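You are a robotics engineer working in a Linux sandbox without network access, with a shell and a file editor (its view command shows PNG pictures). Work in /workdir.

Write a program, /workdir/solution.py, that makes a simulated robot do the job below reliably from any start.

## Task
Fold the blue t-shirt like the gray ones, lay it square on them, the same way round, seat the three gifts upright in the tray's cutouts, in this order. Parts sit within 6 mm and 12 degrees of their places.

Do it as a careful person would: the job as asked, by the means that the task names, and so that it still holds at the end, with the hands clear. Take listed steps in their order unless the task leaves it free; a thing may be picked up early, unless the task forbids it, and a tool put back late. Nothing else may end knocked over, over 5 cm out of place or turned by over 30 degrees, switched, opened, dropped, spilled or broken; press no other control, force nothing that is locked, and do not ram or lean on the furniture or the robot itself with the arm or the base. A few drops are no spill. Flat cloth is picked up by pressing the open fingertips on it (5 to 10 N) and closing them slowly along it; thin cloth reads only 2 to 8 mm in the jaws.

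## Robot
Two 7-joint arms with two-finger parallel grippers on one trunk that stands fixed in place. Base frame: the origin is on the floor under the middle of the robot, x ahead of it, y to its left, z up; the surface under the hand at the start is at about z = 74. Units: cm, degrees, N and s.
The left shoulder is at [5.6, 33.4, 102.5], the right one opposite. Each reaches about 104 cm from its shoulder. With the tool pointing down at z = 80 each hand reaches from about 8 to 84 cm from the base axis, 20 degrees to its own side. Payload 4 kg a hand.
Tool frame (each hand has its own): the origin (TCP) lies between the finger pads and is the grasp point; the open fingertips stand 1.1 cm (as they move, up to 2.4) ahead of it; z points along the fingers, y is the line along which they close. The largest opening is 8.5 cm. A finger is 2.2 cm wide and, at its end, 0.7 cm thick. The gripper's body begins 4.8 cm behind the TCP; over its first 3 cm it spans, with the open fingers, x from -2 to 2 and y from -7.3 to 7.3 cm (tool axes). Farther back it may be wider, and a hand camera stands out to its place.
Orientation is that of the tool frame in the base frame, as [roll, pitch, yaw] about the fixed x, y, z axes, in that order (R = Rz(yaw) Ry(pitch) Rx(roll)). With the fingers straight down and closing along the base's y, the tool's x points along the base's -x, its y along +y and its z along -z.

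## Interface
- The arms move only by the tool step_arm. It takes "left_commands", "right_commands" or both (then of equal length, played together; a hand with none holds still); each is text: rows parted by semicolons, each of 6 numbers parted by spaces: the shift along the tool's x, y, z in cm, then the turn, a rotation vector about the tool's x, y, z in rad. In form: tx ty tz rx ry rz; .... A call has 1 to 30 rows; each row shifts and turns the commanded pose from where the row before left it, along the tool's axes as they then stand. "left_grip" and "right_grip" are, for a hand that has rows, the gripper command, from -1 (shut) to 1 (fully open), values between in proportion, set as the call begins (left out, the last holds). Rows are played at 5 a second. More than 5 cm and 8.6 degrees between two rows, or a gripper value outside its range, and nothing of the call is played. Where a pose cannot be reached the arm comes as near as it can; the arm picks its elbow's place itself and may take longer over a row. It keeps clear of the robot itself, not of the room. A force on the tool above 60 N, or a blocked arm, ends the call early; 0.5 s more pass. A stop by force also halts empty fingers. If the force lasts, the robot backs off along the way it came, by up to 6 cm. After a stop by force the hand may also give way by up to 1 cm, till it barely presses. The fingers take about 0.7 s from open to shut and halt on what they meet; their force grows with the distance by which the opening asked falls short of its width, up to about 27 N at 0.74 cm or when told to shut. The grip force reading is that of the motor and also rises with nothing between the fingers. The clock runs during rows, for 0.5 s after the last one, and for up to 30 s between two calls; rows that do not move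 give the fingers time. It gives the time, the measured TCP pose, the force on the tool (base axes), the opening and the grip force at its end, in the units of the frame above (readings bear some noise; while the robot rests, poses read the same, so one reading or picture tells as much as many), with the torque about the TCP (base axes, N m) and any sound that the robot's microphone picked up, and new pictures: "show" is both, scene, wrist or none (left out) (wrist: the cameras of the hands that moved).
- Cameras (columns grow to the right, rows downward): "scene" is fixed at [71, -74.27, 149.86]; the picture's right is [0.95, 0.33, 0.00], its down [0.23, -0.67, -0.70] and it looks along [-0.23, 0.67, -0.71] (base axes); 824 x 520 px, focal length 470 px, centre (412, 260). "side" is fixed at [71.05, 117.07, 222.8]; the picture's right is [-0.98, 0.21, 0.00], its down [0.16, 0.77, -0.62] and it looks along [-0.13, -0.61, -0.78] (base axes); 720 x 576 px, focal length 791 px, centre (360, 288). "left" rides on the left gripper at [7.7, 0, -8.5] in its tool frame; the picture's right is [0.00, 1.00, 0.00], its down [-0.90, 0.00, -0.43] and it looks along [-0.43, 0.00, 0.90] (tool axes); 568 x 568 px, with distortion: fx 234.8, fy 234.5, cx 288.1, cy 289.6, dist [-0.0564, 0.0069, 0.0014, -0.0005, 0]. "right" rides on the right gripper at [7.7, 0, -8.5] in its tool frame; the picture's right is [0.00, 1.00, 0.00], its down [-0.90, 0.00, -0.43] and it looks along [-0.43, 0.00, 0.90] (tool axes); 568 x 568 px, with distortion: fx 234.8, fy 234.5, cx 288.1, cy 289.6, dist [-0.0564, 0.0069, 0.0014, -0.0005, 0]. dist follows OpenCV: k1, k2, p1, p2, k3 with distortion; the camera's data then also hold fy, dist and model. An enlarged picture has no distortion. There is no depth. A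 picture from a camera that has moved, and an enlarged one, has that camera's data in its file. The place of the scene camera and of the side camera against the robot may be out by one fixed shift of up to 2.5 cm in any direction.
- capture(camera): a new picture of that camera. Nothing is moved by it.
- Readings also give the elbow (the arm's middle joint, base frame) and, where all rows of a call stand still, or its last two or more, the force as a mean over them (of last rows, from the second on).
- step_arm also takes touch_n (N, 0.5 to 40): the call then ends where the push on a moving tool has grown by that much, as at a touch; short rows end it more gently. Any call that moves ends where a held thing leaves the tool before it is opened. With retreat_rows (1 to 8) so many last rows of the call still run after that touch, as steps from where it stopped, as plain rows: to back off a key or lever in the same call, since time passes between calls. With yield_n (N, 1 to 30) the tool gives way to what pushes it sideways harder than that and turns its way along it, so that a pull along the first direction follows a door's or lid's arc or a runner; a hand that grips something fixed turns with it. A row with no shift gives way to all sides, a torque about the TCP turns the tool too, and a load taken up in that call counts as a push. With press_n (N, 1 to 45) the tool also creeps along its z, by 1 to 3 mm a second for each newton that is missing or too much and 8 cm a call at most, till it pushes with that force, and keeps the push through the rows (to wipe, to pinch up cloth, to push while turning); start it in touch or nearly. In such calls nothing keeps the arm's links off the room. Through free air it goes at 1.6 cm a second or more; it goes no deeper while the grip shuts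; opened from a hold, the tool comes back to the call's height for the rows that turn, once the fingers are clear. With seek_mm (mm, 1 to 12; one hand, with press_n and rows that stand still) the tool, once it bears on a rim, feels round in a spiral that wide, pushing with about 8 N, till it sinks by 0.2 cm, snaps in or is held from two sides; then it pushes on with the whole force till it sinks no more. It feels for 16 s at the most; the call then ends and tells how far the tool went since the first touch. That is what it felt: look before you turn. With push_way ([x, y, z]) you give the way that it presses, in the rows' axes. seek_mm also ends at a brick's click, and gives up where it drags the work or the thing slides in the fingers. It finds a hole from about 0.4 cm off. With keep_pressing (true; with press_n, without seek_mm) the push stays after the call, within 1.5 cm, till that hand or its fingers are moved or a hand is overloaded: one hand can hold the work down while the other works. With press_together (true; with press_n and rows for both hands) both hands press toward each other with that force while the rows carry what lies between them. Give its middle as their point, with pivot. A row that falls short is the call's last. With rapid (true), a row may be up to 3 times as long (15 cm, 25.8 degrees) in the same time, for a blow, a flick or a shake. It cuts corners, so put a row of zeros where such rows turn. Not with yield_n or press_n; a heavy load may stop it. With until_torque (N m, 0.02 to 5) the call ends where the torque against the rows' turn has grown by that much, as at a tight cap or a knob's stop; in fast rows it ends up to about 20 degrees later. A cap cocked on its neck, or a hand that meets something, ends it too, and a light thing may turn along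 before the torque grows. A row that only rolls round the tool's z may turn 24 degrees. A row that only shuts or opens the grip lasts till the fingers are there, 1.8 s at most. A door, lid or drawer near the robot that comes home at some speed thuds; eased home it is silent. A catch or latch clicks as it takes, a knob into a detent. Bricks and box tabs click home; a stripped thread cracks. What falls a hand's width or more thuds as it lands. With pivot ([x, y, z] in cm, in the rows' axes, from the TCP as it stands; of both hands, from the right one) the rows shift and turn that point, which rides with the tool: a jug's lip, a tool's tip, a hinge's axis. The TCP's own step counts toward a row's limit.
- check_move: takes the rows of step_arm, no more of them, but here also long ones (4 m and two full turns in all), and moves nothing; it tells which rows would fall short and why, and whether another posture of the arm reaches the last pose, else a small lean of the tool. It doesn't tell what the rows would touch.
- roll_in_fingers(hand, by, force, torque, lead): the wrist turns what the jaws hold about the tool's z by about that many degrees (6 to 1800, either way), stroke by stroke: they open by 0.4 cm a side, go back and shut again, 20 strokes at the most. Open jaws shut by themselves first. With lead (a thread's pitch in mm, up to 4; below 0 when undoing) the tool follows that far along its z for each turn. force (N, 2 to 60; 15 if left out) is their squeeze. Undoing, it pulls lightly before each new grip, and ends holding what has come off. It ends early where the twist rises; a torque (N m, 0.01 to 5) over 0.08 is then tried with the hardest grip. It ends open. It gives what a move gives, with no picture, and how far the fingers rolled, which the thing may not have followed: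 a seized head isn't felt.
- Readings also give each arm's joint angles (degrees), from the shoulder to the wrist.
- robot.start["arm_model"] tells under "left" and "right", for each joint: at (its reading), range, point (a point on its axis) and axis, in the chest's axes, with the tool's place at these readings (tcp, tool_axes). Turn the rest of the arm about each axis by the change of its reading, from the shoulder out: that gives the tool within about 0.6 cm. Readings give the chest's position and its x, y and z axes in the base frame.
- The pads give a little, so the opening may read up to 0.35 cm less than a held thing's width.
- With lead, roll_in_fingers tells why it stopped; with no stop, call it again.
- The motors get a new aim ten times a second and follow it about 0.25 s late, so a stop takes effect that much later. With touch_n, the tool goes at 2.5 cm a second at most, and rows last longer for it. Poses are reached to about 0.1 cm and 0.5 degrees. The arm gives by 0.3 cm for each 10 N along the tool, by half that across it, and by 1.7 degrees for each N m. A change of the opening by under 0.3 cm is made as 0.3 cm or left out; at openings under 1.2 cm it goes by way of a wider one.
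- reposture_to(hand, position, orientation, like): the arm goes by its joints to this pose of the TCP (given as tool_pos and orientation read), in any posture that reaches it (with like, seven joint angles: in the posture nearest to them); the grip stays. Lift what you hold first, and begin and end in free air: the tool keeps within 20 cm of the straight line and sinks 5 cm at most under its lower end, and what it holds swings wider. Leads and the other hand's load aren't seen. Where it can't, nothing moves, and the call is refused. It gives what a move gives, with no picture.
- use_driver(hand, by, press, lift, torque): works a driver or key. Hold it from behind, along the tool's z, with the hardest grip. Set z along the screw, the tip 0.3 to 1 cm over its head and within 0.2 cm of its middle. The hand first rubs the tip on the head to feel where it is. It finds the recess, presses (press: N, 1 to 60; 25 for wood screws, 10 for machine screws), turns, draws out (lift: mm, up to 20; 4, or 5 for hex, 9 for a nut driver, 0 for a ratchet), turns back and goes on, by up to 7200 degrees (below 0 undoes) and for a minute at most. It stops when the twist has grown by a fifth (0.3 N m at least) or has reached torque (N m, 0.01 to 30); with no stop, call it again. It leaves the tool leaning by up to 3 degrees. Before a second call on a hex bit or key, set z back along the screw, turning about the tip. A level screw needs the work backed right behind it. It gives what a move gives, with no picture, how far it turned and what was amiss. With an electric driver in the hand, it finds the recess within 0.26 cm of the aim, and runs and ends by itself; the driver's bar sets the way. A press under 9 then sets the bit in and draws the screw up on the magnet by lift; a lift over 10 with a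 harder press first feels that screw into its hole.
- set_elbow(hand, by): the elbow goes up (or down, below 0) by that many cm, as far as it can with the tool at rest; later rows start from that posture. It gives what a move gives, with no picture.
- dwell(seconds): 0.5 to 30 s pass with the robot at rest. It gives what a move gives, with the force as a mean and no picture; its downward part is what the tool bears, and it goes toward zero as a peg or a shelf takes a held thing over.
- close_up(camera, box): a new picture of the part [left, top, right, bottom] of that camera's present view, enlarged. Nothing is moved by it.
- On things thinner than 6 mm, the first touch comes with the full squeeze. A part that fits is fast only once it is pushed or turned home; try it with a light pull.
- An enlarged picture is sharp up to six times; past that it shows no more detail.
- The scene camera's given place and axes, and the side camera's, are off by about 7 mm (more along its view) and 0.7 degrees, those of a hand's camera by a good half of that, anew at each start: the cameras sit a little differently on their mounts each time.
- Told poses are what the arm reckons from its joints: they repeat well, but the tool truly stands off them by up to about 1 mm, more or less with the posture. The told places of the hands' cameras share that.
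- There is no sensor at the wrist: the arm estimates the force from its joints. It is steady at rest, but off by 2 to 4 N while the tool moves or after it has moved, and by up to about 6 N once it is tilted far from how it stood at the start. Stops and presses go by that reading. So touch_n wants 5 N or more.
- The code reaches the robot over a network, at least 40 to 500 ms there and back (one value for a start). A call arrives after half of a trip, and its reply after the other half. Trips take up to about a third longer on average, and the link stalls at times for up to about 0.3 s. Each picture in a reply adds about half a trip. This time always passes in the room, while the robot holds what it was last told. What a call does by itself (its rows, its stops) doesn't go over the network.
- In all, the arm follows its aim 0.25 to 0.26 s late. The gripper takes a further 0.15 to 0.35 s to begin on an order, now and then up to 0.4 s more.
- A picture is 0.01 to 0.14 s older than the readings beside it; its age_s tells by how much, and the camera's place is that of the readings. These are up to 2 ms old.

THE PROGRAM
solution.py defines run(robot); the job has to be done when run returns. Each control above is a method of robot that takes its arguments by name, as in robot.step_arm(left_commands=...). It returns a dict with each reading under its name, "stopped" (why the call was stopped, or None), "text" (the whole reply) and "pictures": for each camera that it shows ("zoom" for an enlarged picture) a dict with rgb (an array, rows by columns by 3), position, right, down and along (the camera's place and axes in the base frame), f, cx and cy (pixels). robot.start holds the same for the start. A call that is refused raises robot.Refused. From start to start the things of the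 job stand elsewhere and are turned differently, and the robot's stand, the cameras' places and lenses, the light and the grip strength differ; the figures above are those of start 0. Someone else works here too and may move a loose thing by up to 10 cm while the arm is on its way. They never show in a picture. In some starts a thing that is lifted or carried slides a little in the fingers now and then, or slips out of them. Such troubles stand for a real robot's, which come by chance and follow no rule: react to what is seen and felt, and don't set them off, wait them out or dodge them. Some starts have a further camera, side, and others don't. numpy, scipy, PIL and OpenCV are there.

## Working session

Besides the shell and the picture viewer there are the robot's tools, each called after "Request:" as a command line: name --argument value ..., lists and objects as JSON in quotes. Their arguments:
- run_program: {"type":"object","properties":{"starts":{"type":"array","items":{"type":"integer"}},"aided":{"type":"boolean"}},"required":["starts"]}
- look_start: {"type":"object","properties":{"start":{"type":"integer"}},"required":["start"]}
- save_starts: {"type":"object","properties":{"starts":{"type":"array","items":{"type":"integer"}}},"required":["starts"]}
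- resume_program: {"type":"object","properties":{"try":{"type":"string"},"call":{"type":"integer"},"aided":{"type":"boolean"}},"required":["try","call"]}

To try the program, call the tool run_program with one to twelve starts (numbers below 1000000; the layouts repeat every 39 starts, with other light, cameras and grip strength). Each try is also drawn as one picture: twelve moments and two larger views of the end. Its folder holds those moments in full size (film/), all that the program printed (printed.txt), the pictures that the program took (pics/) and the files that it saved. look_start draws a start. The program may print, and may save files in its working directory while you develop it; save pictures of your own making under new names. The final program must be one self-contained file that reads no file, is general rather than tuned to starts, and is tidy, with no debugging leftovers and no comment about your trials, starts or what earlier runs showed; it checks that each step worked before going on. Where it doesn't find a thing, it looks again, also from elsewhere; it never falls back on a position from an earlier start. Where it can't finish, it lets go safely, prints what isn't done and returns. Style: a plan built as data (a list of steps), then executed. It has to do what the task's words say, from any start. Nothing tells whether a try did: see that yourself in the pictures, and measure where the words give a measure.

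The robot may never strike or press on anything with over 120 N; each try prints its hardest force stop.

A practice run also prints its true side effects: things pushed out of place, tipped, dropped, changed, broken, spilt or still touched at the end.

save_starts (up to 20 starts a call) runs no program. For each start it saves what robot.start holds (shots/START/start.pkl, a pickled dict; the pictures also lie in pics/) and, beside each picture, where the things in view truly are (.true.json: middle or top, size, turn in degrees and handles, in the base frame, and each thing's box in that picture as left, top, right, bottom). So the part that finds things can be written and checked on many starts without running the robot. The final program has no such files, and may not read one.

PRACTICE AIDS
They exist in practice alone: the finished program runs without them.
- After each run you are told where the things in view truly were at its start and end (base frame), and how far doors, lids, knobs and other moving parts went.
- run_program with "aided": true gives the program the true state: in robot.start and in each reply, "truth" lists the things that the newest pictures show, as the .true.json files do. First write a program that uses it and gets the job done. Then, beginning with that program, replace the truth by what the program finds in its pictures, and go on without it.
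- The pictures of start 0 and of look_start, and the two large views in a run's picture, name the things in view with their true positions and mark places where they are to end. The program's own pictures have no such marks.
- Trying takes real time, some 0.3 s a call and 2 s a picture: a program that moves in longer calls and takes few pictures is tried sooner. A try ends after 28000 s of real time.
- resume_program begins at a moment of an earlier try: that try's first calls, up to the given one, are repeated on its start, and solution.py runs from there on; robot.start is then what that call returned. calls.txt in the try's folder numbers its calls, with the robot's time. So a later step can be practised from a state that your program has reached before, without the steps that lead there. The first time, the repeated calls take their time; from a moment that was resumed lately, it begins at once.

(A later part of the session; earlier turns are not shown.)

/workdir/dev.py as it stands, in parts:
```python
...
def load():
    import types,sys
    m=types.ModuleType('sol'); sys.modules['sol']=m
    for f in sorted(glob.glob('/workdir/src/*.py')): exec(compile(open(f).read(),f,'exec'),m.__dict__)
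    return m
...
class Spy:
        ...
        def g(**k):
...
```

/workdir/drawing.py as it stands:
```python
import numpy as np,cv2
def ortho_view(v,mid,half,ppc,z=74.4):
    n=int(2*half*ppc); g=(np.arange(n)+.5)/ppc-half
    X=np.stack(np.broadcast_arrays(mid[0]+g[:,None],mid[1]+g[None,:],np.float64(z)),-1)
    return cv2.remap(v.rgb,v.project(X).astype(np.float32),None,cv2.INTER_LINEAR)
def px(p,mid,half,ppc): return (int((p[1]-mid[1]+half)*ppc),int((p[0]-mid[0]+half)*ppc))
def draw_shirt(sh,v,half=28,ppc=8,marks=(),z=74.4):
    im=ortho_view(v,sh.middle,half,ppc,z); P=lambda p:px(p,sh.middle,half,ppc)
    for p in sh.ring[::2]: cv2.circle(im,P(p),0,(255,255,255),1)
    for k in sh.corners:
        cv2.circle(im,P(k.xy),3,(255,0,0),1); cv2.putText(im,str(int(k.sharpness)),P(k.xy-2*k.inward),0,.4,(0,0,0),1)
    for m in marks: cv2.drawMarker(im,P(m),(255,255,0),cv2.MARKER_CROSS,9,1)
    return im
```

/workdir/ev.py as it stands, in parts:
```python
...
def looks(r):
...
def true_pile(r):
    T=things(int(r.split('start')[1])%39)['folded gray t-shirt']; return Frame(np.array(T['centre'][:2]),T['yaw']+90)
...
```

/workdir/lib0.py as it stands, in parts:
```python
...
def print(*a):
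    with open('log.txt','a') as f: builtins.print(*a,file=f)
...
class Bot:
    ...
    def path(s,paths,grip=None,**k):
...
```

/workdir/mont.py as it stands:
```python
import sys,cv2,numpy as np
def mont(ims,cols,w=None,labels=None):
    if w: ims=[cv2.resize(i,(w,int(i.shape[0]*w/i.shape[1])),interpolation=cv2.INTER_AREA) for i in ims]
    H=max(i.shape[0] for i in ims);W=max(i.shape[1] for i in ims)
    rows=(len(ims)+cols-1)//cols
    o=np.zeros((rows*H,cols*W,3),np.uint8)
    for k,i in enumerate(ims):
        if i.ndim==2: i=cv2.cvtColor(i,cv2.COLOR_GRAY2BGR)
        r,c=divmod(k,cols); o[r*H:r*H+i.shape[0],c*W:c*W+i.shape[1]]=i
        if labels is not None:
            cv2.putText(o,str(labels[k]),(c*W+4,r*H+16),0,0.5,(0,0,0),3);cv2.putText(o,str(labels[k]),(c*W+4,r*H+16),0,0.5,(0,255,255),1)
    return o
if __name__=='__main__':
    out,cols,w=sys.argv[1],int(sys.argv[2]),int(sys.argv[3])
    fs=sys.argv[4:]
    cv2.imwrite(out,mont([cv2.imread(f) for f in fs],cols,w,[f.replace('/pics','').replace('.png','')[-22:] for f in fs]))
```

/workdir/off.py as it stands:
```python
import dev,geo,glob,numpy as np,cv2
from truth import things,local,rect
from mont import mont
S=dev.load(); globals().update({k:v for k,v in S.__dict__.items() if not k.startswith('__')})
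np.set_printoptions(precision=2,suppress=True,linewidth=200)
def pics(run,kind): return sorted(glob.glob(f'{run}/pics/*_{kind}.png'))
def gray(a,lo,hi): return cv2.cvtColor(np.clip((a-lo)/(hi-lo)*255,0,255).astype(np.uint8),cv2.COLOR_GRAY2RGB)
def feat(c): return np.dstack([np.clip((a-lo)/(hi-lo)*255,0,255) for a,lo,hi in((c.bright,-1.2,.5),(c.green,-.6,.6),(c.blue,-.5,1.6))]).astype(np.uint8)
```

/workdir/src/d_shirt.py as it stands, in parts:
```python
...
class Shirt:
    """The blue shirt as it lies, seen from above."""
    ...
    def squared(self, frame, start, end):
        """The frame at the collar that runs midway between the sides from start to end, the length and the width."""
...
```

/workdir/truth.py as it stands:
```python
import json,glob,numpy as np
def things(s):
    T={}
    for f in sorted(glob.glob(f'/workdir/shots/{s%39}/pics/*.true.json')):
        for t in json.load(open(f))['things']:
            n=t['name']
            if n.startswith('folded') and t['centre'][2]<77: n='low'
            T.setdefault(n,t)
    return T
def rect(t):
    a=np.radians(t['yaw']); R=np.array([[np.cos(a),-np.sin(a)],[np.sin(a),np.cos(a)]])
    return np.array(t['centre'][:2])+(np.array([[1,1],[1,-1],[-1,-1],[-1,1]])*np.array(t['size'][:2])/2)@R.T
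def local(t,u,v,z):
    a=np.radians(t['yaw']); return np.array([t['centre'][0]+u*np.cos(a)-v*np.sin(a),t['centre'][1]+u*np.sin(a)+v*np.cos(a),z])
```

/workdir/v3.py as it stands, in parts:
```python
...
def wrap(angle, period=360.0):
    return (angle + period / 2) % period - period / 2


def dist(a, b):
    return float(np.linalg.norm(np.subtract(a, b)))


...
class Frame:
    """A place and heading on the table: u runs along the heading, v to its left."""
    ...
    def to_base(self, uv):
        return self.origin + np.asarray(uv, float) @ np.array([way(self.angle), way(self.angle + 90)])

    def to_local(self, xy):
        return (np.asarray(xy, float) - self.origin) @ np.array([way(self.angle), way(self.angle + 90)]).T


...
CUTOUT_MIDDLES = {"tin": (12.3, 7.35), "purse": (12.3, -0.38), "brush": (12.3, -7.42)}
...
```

```bash
cd /workdir; python3 final.py 'runs/021*'; cp /tmp/m.png /tmp/m1.png; python3 ev.py 'runs/021*' >/dev/null; python3 -c "
import cv2,numpy as np
m=cv2.imread('/tmp/m.png'); print(m.shape); h=m.shape[0]//2
cv2.imwrite('/tmp/a.png',m[:h]); cv2.imwrite('/tmp/b.png',m[h:])"
```

```text
0 6009 124 outer [ 0.3 -0.2] size [-0. -1.] edge 1.4 corner 1.9 loose 0.5 notch 0.5 neck -2.4 -1.0 turn 3 fill 0.86
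1 6009 290 outer [-1.2 -1.3] size [-1.3 -1.8] edge 2.6 corner 2.6 loose 0.3 notch 0.4 neck -0.7 0.0 turn 0 fill 0.93
2 6013 240 outer [ 0.3 -0.6] size [-0.1 -1.3] edge 1.0 corner 1.4 loose 0.4 notch 0.5 neck -0.7 -0.9 turn -2 fill 0.90
3 6016 395 outer [ 0.8 -0.5] size [ 0.5 -1.5] edge 0.5 corner 1.1 loose 0.8 notch 0.9 neck -0.7 -0.5 turn 1 fill 0.88
4 6017 128 outer [-0.   2.4] size [-0.  2.] edge 1.2 corner 1.4 loose 0.2 notch 0.5 neck -0.9 -1.1 turn -2 fill 0.88
5 6017 241 outer [0.7 1.7] size [0.5 0.7] edge 1.7 corner 2.3 loose 0.4 notch 0.5 neck 1.7 -0.4 turn -6 fill 0.86
6 6017 348 outer [-0.5 -0.2] size [-0.8 -0.5] edge 1.0 corner 1.6 loose 0.4 notch 0.2 neck 0.7 -0.4 turn -3 fill 0.91
7 6019 113 outer [0.3 0.7] size [-0.   0.1] edge 1.2 corner 1.2 loose 0.3 notch 0.3 neck 1.5 0.3 turn -2 fill 0.91
8 6022 237 outer [0.5 0.1] size [ 0.1 -0.3] edge 1.3 corner 1.9 loose 0.4 notch 0.3 neck 2.1 0.4 turn -2 fill 0.91
9 6023 150 outer [-1.3 -0.8] size [-1.5 -1.3] edge 1.5 corner 2.0 loose 0.2 notch 0.5 neck -2.2 -0.9 turn 1 fill 0.92
10 6026 151 outer [ 0.4 -0.2] size [ 0.3 -0.7] edge 1.2 corner 1.5 loose 0.2 notch 0.6 neck 0.2 -0.4 turn -2 fill 0.92
11 6027 140 outer [ 0.7 -1.1] size [ 0.4 -2.1] edge 1.0 corner 1.8 loose 0.5 notch 0.5 neck -0.7 -0.4 turn -1 fill 0.90
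12 6027 368 outer [-0.  -0.3] size [-0.6 -1.6] edge 1.1 corner 2.6 loose 0.5 notch 0.8 neck 2.1 1.2 turn -7 fill 0.84
13 6027 469 outer [ 0.7 -0.6] size [ 0.7 -0.9] edge 0.8 corner 1.3 loose 0.2 notch 0.3 neck -0.3 0.0 turn -1 fill 0.94
14 6028 154 outer [-0.7 -0.7] size [-0.5 -1.3] edge 1.0 corner 1.5 loose 0.2 notch 0.3 neck -0.5 -0.9 turn -3 fill 0.92
15 6030 302 outer [-1.1 -1.1] size [-1.2 -1.9] edge 1.3 corner 1.7 loose 0.4 notch 0.3 neck 0.5 -0.2 turn -2 fill 0.94
16 6031 126 outer [ 1. -0.] size [ 0.7 -0.4] edge 0.7 corner 0.7 loose 0.3 notch 0.6 neck -1.5 -1.4 turn -0 fill 0.90
(2304, 1536, 3)
```

View /tmp/a.png

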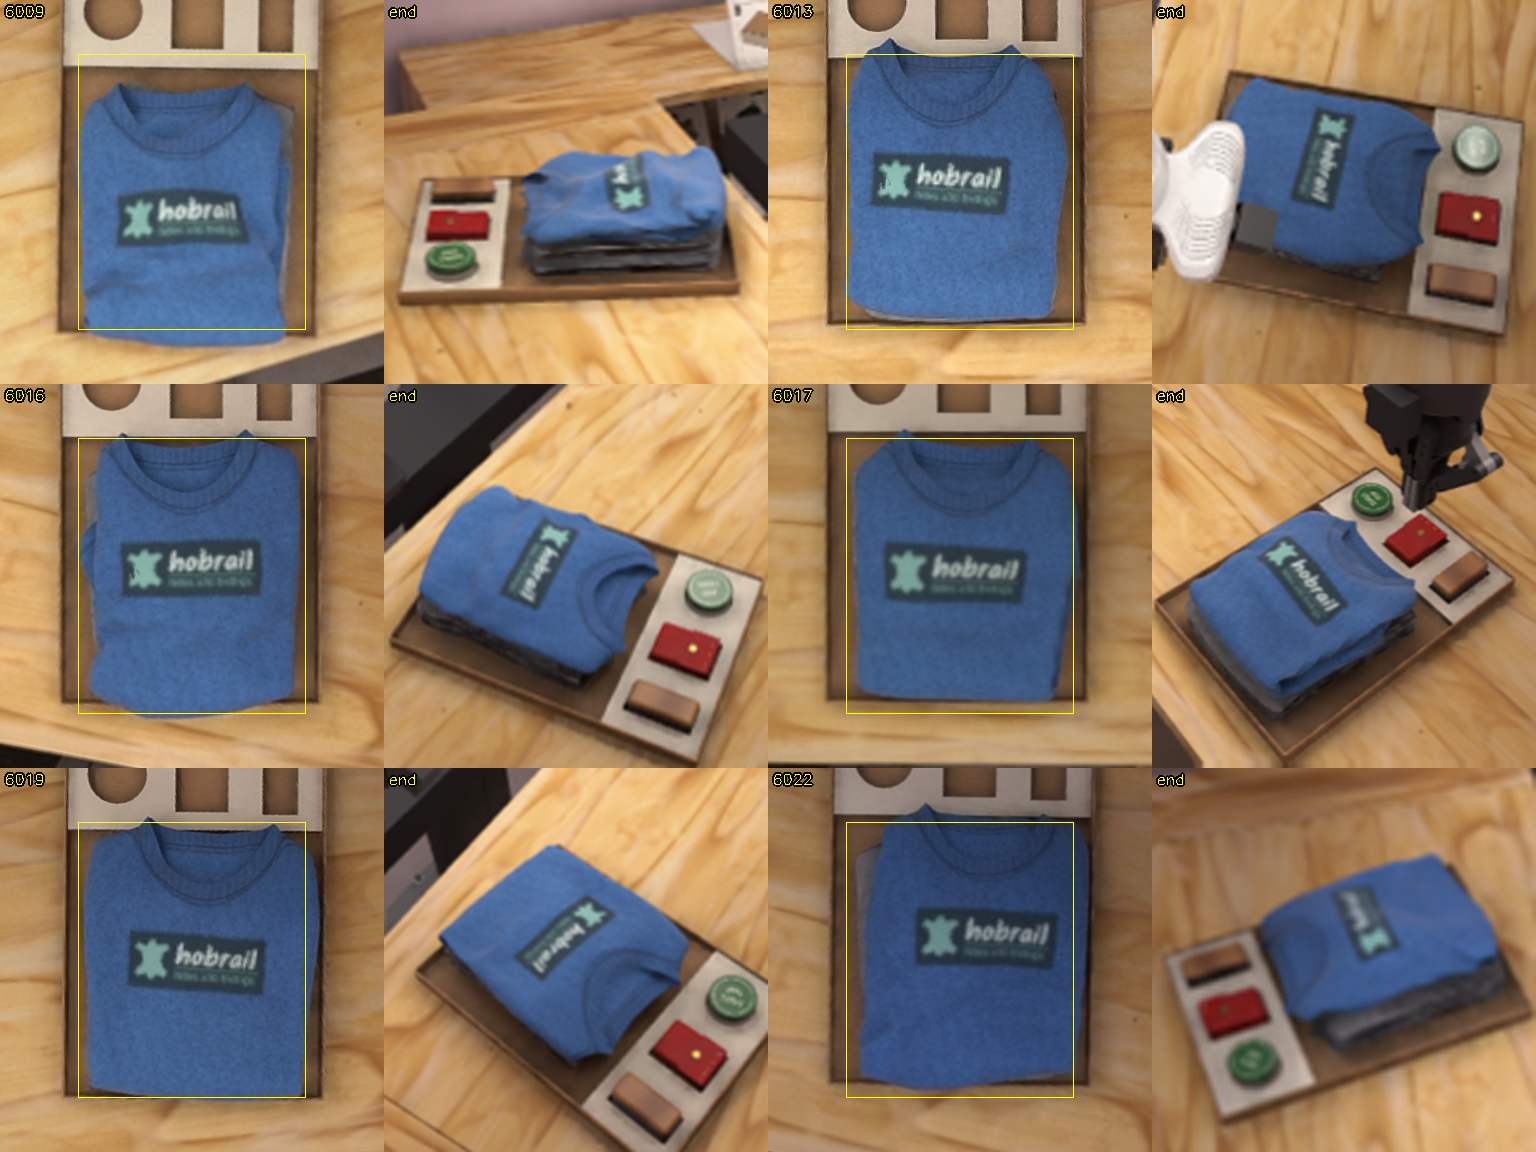

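View /tmp/b.png

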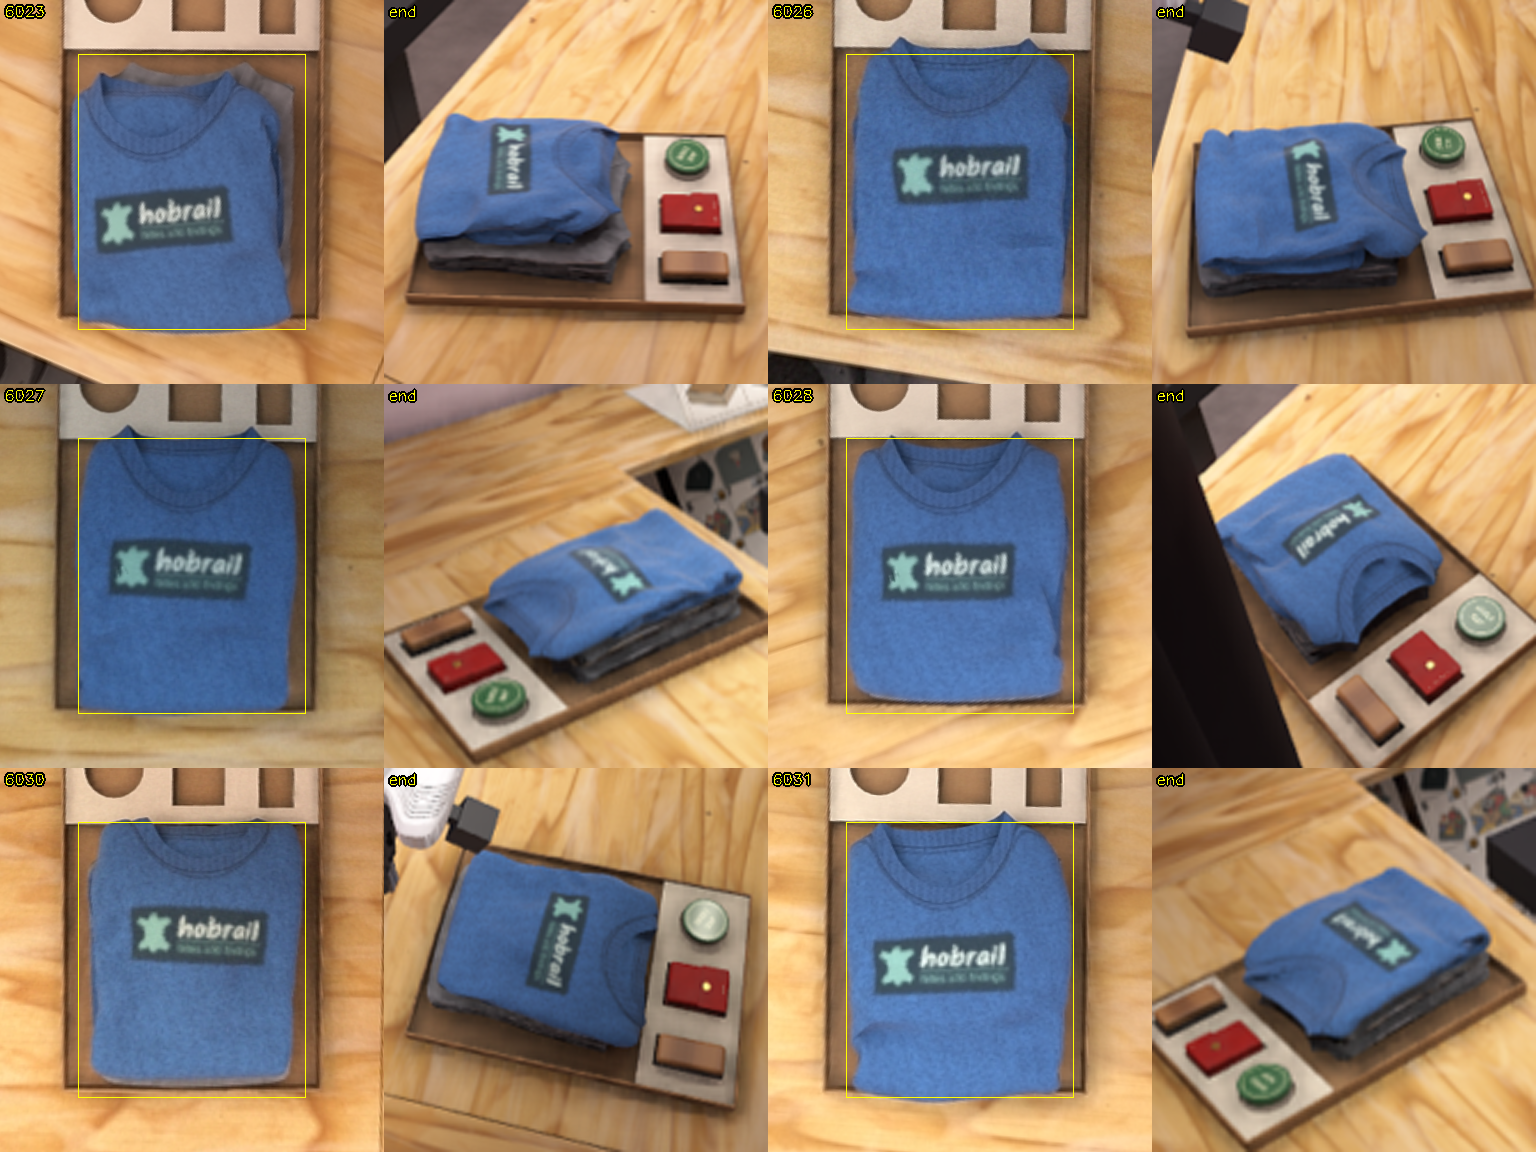

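```bash
cd /workdir; cat > t17.py <<'EOF'
from off import *
D={6009:((43.9,-25.7,-108),(57.9,-22.8),(55.5,-30.0,-108),(53.1,-36.9,-109)),
6013:((54.6,-31.4,-92),(67.1,-24.5),(66.8,-32.3,-92),(66.7,-39.5,-91)),
6016:((46.5,-24.8,-79),(57.1,-15.3),(58.7,-23.1,-79),(60.2,-30.0,101)),
6017:((45.6,-34.3,-90),(57.7,-27.0),(57.9,-34.7,-89),(58.0,-42.0,-89)),
6019:((53.1,-35.6,-99),(66.4,-30.3),(65.2,-38.0,-98),(64.1,-45.1,81)),
6022:((49.5,-33.9,-79),(60.2,-24.5),(61.8,-32.1,-79),(63.2,-39.2,101)),
6023:((57.4,-26.9,-67),(65.9,-15.5),(69.0,-22.7,-68),(71.8,-29.3,113)),
6026:((55.5,-28.3,-82),(66.7,-19.4),(67.9,-27.1,-82),(68.9,-34.3,-82)),
6027:((51.2,-32.0,-92),(63.7,-25.2),(63.5,-33.0,-91),(63.1,-40.3,89)),
6028:((60.7,-21.2,-108),(74.7,-18.1),(72.2,-25.3,-108),(70.0,-32.4,-108)),
6030:((55.7,-39.0,-90),(68.0,-31.8),(68.1,-39.4,-89),(68.1,-46.8,-89)),
6031:((48.4,-30.5,-87),(60.3,-22.6),(60.8,-30.3,-87),(61.0,-37.6,93))}
for s,(t,*g) in D.items():
    f=Frame(np.array(t[:2]),t[2]+90)
    print(s,[round(dist(f.to_base(m),x[:2]),2) for m,x in zip(CUTOUT_MIDDLES.values(),g)],[round(wrap(x[2]-t[2],180)) for x in g[1:]])
EOF
python3 t17.py; cat > t18.py <<'EOF'
import sys
from ev import *
ims=[];lab=[]
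for r in sorted(sum((glob.glob(a) for a in sys.argv[1:]),[])):
    L=looks(r); pile=true_pile(r)
    for k,(n,v,s) in enumerate(L):
        if k>2 and s.area<480 and dist(s.middle,pile.origin)>10 and 520<L[k-1][2].area<800 and np.ptp(L[k-1][2].ring[:,0])>36 and np.ptp(L[k-1][2].ring[:,1])<26:
            p=Shirt([L[k-1][1]],74.8); f0=Frame(np.array([p.ring[:,0].min(),p.middle[1]]),0)
            fr,ln0,w0=p.squared(f0,5,24); fr,ln0,w0=p.squared(fr,5,24)
            s=Shirt([v],75.6); own,ln,w=s.squared(fr,6,19)
            nxt=''
            if k+1<len(L) and dist(L[k+1][2].middle,pile.origin)<5:
                q=Shirt([L[k+1][1]],79.8); _,l2,w2=q.squared(Frame(pile.to_base([11.45,0]),pile.angle+180),6,19); nxt=f'final {l2:.1f} {w2:.1f}'
            print(len(ims)//2,r[-4:],n,f'strip {ln0:.1f} {w0:.1f} folded {ln:.1f} {w:.1f}',nxt)
            if not nxt:
                for a,b in((p,L[k-1][1]),(s,v)): ims.append(draw_shirt(a,b,24,8,z=74.8)[:,:,::-1]); lab.append(r[-4:]+' '+n)
cv2.imwrite('/tmp/m.png',mont(ims,6,300,lab))
EOF
python3 t18.py 'runs/020*' 'runs/021*'
```

```text
6009 [0.29, 0.14, 0.4] [0, -1]
6013 [0.05, 0.12, 0.26] [0, 1]
6016 [0.09, 0.28, 0.34] [0, 0]
6017 [0.21, 0.02, 0.3] [1, 1]
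6019 [0.04, 0.1, 0.25] [1, 0]
6022 [0.16, 0.23, 0.42] [0, 0]
6023 [0.18, 0.29, 0.42] [-1, 0]
6026 [0.1, 0.21, 0.41] [0, 0]
6027 [0.13, 0.19, 0.47] [1, 1]
6028 [0.09, 0.1, 0.36] [0, 0]
6030 [0.15, 0.1, 0.39] [1, 1]
6031 [0.08, 0.12, 0.34] [0, 0]
0 4997 279 strip 42.3 16.3 folded 20.5 16.3 final 23.2 17.6
0 5001 113 strip 43.3 17.7 folded 20.5 17.8 final 23.3 19.2
0 5006 127 strip 43.0 16.5 folded 20.5 16.6 final 23.2 18.0
0 5011 101 strip 42.9 17.4 folded 20.8 18.0 final 23.1 20.1
0 5019 129 strip 42.8 17.1 folded 20.4 17.4 final 22.9 19.3
0 6009 097 strip 43.8 16.4 folded 21.1 16.8 final 22.9 17.9
0 6009 267 strip 43.3 15.9 folded 21.6 16.4 final 21.6 17.1
0 6013 100 strip 41.2 15.2 folded 20.7 15.3 
1 6013 218 strip 42.8 16.3 folded 21.0 16.4 final 22.8 17.6
1 6016 117 strip 42.3 15.2 folded 21.0 15.1 
2 6016 236 strip 42.0 15.3 folded 20.3 14.9 
3 6016 372 strip 41.6 16.2 folded 21.0 16.1 final 23.4 17.4
3 6017 102 strip 41.8 17.9 folded 20.9 18.6 final 22.9 20.9
3 6017 217 strip 41.2 17.3 folded 21.1 17.5 final 23.4 19.6
3 6017 324 strip 43.3 16.0 folded 20.6 17.0 final 22.1 18.4
3 6019 088 strip 43.0 17.5 folded 20.8 17.8 final 22.9 19.0
3 6022 099 strip 42.4 15.7 folded 20.9 15.9 
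4 6022 215 strip 41.8 17.0 folded 21.2 17.0 final 23.0 18.6
4 6023 126 strip 44.0 17.0 folded 22.6 17.1 final 21.4 17.6
4 6026 127 strip 42.3 16.8 folded 20.9 16.9 final 23.2 18.2
4 6027 116 strip 40.6 16.0 folded 20.9 16.2 final 23.3 16.8
4 6027 265 strip 42.0 15.5 folded 21.2 15.7 
5 6027 346 strip 42.4 15.5 folded 20.2 15.8 final 22.3 17.3
5 6027 448 strip 40.6 16.5 folded 21.4 16.5 final 23.6 18.0
5 6028 130 strip 42.7 16.8 folded 20.4 16.8 final 22.4 17.6
5 6030 089 strip 42.7 15.3 folded 21.0 15.9 
6 6030 193 strip 42.8 15.6 folded 20.8 15.8 
7 6030 279 strip 43.0 16.0 folded 21.2 16.2 final 21.7 17.0
7 6031 100 strip 43.2 16.5 folded 21.3 16.5 final 23.6 18.5
```

View /tmp/m.png

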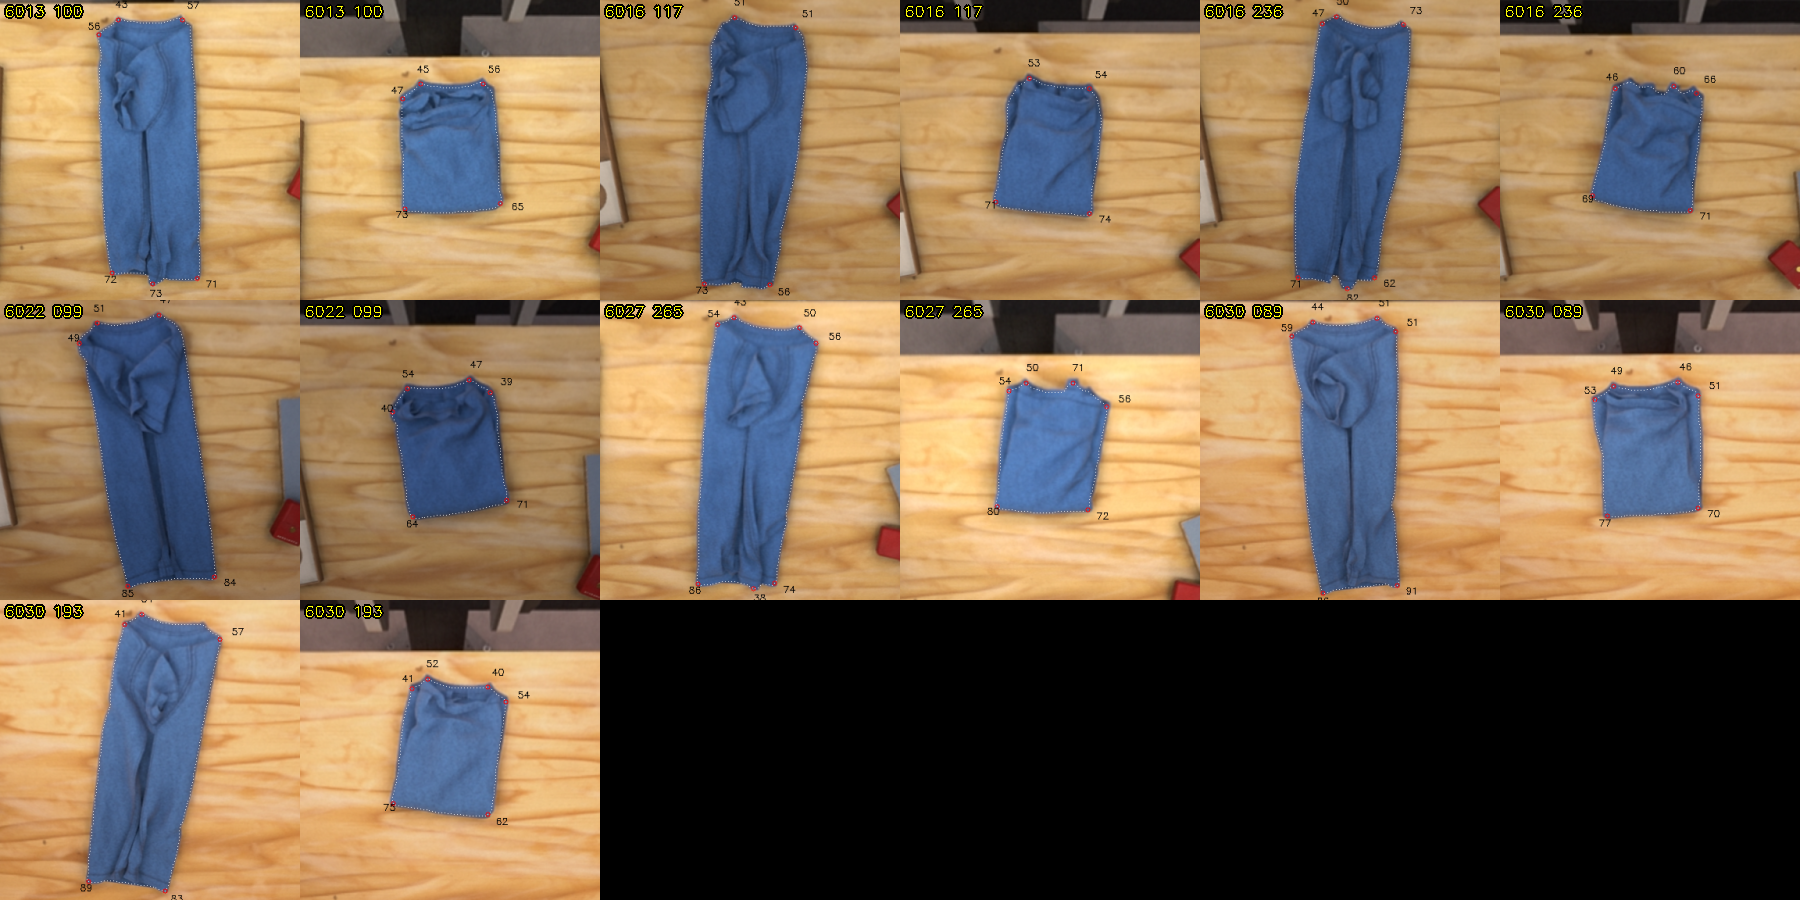

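```bash
cd /workdir; cat >> t17.py <<'EOF'
for s,(t,*g) in D.items():
    f=Frame(np.array(t[:2]),t[2]+90)
    print(s,[f.to_local(np.array(x[:2])).round(2).tolist() for x in g])
EOF
python3 t17.py | tail -12; python3 -c "
import json
d=json.load(open('shots/0/pics/000_side.true.json')) if __import__('os').path.exists('shots/0/pics/000_side.true.json') else json.load(open('shots/0/pics/000_scene.true.json'))
print(json.dumps(d)[:3000])"; sed -n 1,137p src/d_things.py
```

```text
6009 [[12.42, 7.08], [12.36, -0.5], [12.21, -7.81]]
6013 [[12.25, 7.33], [12.22, -0.47], [12.38, -7.67]]
6016 [[12.22, 7.3], [12.3, -0.66], [12.46, -7.72]]
6017 [[12.1, 7.3], [12.3, -0.4], [12.4, -7.7]]
6019 [[12.31, 7.32], [12.33, -0.48], [12.35, -7.66]]
6022 [[12.3, 7.19], [12.42, -0.58], [12.44, -7.82]]
6023 [[12.28, 7.17], [12.32, -0.67], [12.32, -7.84]]
6026 [[12.33, 7.25], [12.45, -0.54], [12.43, -7.81]]
6027 [[12.26, 7.23], [12.33, -0.57], [12.18, -7.88]]
6028 [[12.36, 7.27], [12.2, -0.35], [12.31, -7.78]]
6030 [[12.3, 7.2], [12.4, -0.4], [12.4, -7.8]]
6031 [[12.3, 7.27], [12.39, -0.45], [12.21, -7.75]]
{"time_s": 0.0, "things": [{"name": "blue t-shirt", "centre": [52.3, 5.9, 77.2], "corners": [[42.2, 11.1, 74.4], [57.1, -5.8, 74.8], [62.1, 1.5, 74.2], [45.2, 15.9, 74.4]], "top_z": 85.1, "own_corners": [[44.4, 5.5, 74.1], [51.6, 6.4, 74.1], [57.2, -3.9, 74.1], [46.8, 13.6, 74.1]], "lies_open": 0.21, "neck": [60.7, 3.7, 74.5], "box": [301, 269, 393, 337]}, {"name": "gift tray", "centre": [63.9, -24.9, 74.9], "size": [24.0, 35.0, 1.8], "yaw": 174.0, "tilt": 0, "foot_top_z": [74.0, 75.8], "box": [231, 166, 331, 276]}, {"name": "soap tin", "centre": [59.6, 48.1, 76.5], "size": [5.2, 5.2, 2.6], "yaw": -96.0, "tilt": 0, "foot_top_z": [75.2, 77.8], "box": [338, 455, 365, 484]}, {"name": "coin purse",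 "centre": [60.2, 31.4, 76.3], "size": [4.6, 6.6, 2.2], "yaw": -107.0, "tilt": 0, "foot_top_z": [75.2, 77.4], "box": [317, 386, 349, 411]}, {"name": "suede brush", "centre": [59.9, 41.1, 76.5], "size": [3.0, 7.0, 2.7], "yaw": 105.0, "tilt": 0, "foot_top_z": [75.2, 77.9], "box": [326, 424, 361, 453]}, {"name": "gift board", "centre": [55.4, 39.7, 74.6], "size": [19.0, 19.0, 1.2], "yaw": -89.0, "tilt": 0, "foot_top_z": [74.0, 75.2], "box": [310, 385, 419, 485]}, {"name": "folded gray t-shirt", "centre": [64.4, -19.5, 77.5], "size": [18.9, 22.9, 2.1], "yaw": 175.0, "tilt": 0, "foot_top_z": [76.5, 78.6], "box": [241, 194, 316, 262]}, {"name": "folded gray t-shirt", "centre": [63.9, -20.1, 75.4], "size": [18.9, 22.9, 2.1], "yaw": 174.0, "tilt": 0, "foot_top_z": [74.2, 76.6], "box": [244, 237, 316, 267]}]}
# ---------------------------------------------------------------- seeing the gifts and their cutouts

BRUSH_SIZES = (7.0, 2.9), (6.75, 2.65)      # seen from above: upright, and lying on its side


@dataclass
class Gift:
    name: str
    length: float
    width: float
    height: float
    period: float           # a turn by this much leaves it looking the same
    frame: Frame = None     # where it was last seen: heading to the purse's flap, or with a lying brush's top on the right
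    upright: bool = True

    def outline(self):
        if self.length == self.width:
            return self.frame.to_base([self.width / 2 * way(angle) for angle in range(0, 360, 10)])
        return self.frame.to_base(along_ring(rectangle(self.length, self.width), 0.3))


def all_gifts():
    return {gift.name: gift for gift in (Gift("tin", 5.2, 5.2, 2.6, 1.0), Gift("purse", 6.6, 4.6, 2.2, 360.0),
                                         Gift("brush", 7.0, 3.0, 2.7, 180.0))}


def find_tin(chart, allowed):
    """The frame at the centre of a circle of the tin's size that is greener than all round it, even where it glares."""
    green, cells = greenness(chart), chart.around(4.0)
    radii, score = np.linalg.norm(cells, axis=-1), np.where(allowed, 1.0, 0.0)
    for angle in range(0, 360, 60):
        lid, beside = ((cells @ way(angle) > 0.8 * radii) & (np.abs(radii - radius) < 0.4) for radius in (2.3, 3.4))
        contrast = np.float32(lid / lid.sum() - beside / beside.sum())
        score = np.minimum(score, cv2.filter2D(np.clip(green, 0.0, 0.3), -1, contrast))
    if score.max() < 0.035:
        raise NotInView("the tin is not in view")
    middle = chart.xy[np.unravel_index(score.argmax(), score.shape)]
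    rays, radii = np.array([way(angle) for angle in range(0, 360, 6)]), np.arange(2.2, 3.3, 0.02)
    for _ in range(2):
        drop = np.gradient(chart.sample(green, middle + radii[:, None, None] * rays), axis=0)
        rim = middle + radii[ndimage.gaussian_filter1d(drop, 2, axis=0).argmin(0), None] * rays
        middle = optimize.least_squares(lambda x: np.linalg.norm(rim - x[:2], axis=1) - x[2], [*middle, 2.6],
                                        loss="cauchy", f_scale=0.05).x[:2]
    return Frame(middle, 0.0)


def find_purse(chart, allowed):
    """The frame of the red box of the purse's size, heading to its bright button."""
    solid = chart.opened(ndimage.binary_fill_holes(chart.closed(chart.opened(purse_red(chart), 0.15), 1.0)), 1.2)
    boxes = [(tight_box(chart.outline(patch, 0.1)), patch) for patch in chart.patches(solid & allowed, 12)]
    boxes = [(abs(length - 6.6) + abs(width - 4.6), frame, patch) for (frame, length, width), patch in boxes]
    miss, frame, patch = min(boxes, key=lambda box: box[0], default=(np.inf, None, None))
    if miss > 4.0:
        raise NotInView("the purse is not in view")
    inner = ndimage.binary_erosion(patch, chart.disc(2.0))
    button = chart.xy[inner][ndimage.gaussian_filter(chart.bright, 0.25 * chart.scale)[inner].argmax()]
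    return Frame(frame.origin, frame.angle + (180 if frame.to_local(button)[0] < 0 else 0))


def find_brush(chart, allowed, angles, least=0.06):
    """The frame of the brown or black rectangle of the brush's size that has sharp edges all round."""
    brown = (np.abs(chart.green) < 0.3) & ((chart.blue < 0.4) | (chart.bright + 0.7 * chart.blue < -0.4))
    allowed = allowed & ndimage.binary_erosion(chart.closed(brown, 0.7) & chart.seen, chart.disc(1.8))
    slopes = np.array([np.gradient(layer) for layer in (chart.bright, chart.blue)]) * chart.scale
    cells = chart.around(4.6)
    blur, best = max(0.2, 1.3 / chart.scale), (0.0, None)
    for angle, size in product(angles, BRUSH_SIZES):
        score = allowed.astype(np.float32)
        for normal, half, run in ((angle, size[0] / 2, 1.1), (angle + 90, size[1] / 2, 3.0)):
            edges = np.minimum(np.hypot(*np.tensordot(way(normal), slopes, (0, 1))), 0.3 / blur).astype(np.float32)
            u, v = np.moveaxis(Frame(np.zeros(2), normal).to_local(cells), -1, 0)
            for side, end in rectangle(2 * half, run):
                piece = np.abs(v - end) < run / 2
                line, band = (np.exp(-((u - side) / spread) ** 2) * piece for spread in (blur, 3 * blur))
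                kernel = (line / line.sum() - 0.7 * band / band.sum()) * blur
                score *= np.maximum(cv2.filter2D(edges, -1, kernel.astype(np.float32)), 0) ** (1 / 8)
        cell = np.unravel_index(score.argmax(), score.shape)
        best = max(best, (score[cell], Frame(chart.xy[cell], angle)), key=lambda entry: entry[0])
    if best[0] < least:
        raise NotInView("the brush is not in view")
    return best[1]


FIND_BY_COLOUR = {"tin": find_tin, "purse": find_purse}


def find_gift(views, gift, tray, ruled_out=(), everywhere=False):
    """Where the gift lies on the table, roughly; the pile's print and the empty cutouts would mislead."""
    chart = Chart(views, TABLE + gift.height + 0.4, (22, -55 if everywhere else -25), (86, 78), 5)
    uv = tray.to_local(chart.xy)
    light = chart.opened((chart.bright > -0.8) & (np.abs(chart.green) < 0.28) & chart.seen, 3)
    table = chart.closed(chart.patches(light, 0)[0], 9)
    for place in ruled_out:
        table &= np.linalg.norm(chart.xy - place, axis=-1) > 3
    if gift.name == "brush":
        dull = ndimage.gaussian_filter(chart.bright + 2 * chart.green, 0.5 * chart.scale) < -0.35
        misleading = (CUTOUT_MIDDLES["brush"], (4.0, 3.0)) if everywhere else ((0, 0), np.add(TRAY_SIZE, 2))
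        gift.frame = find_brush(chart, table & dull & ~in_box(uv, *misleading), range(0, 180, 9), 0.03)
    else:
        gift.frame = FIND_BY_COLOUR[gift.name](chart, table & ~in_box(uv, PILE_MIDDLE, (16.0, 17.0)))


def measure_gift(view, gift):
    """Measures the gift in a view from straight above it."""
    middle = gift.frame.origin
    chart = Chart([view], TABLE + gift.height, middle - 8, middle + 8, 14)
    if gift.name != "brush":
        gift.frame = FIND_BY_COLOUR[gift.name](chart, chart.seen)
        return
    near = np.linalg.norm(chart.xy - middle, axis=-1) < 4
    frame = find_brush(chart, near, find_brush(chart, near, range(0, 180, 6)).angle + np.arange(-4, 5))
    uv = frame.to_local(chart.xy)
    left, right = (np.median(chart.bright[in_box(uv, (0, v), (5.0, 0.7))]) for v in (0.75, -0.75))
    gift.upright = abs(left - right) < 0.4
    gift.frame = Frame(frame.origin, frame.angle + (180 if right < left else 0))


def within_insert(view, gift):
    """Whether the insert's light face shows all round the gift."""
    chart = Chart([view], INSERT_TOP, gift.frame.origin - 7, gift.frame.origin + 7, 6)
    ring = gift.frame.to_base(along_ring(rectangle(gift.length + 1.6, gift.width + 1.6), 0.3))
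    return np.mean(chart.sample(chart.blue, ring) > NEUTRAL) > 0.6


def measure_cutout(view, place):
    """The frame of the patch at this place that is darker than the insert."""
    chart = Chart([view], INSERT_TOP, place.origin - 7, place.origin + 7, 16)
    uv = place.to_local(chart.xy)
    light = np.percentile(chart.bright[in_box(uv, (0, 0), (10.0, 9.0))], 85)
    darker = ndimage.binary_fill_holes(chart.bright < light - 0.33)
    for patch in chart.patches(chart.opened(darker, 0.4), 12):
        frame, length, width = tight_box(chart.outline(patch, 0.1))
        if dist(frame.origin, place.origin) < 3 and length < 9.5:
            if length - width < 1:
                return Frame(chart.xy[patch].mean(0), place.angle)
            return Frame(frame.origin, place.angle + wrap(frame.angle - place.angle, 180))
    raise NotInView("a cutout is not in view")
```

```bash
cd /workdir; python3 -c "
import cv2,glob,numpy as np
from mont import mont
ims=[];lab=[]
for r in sorted(glob.glob('runs/021*')):
    f=sorted(glob.glob(r+'/pics/*_zoom.png'))[-1]; ims.append(cv2.imread(f)); lab.append(r[-4:])
cv2.imwrite('/tmp/m.png',mont(ims,4,400,lab))
print(cv2.imread('runs/021_start6027/film.png').shape)"
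```

```text
(1000, 1280, 3)
```

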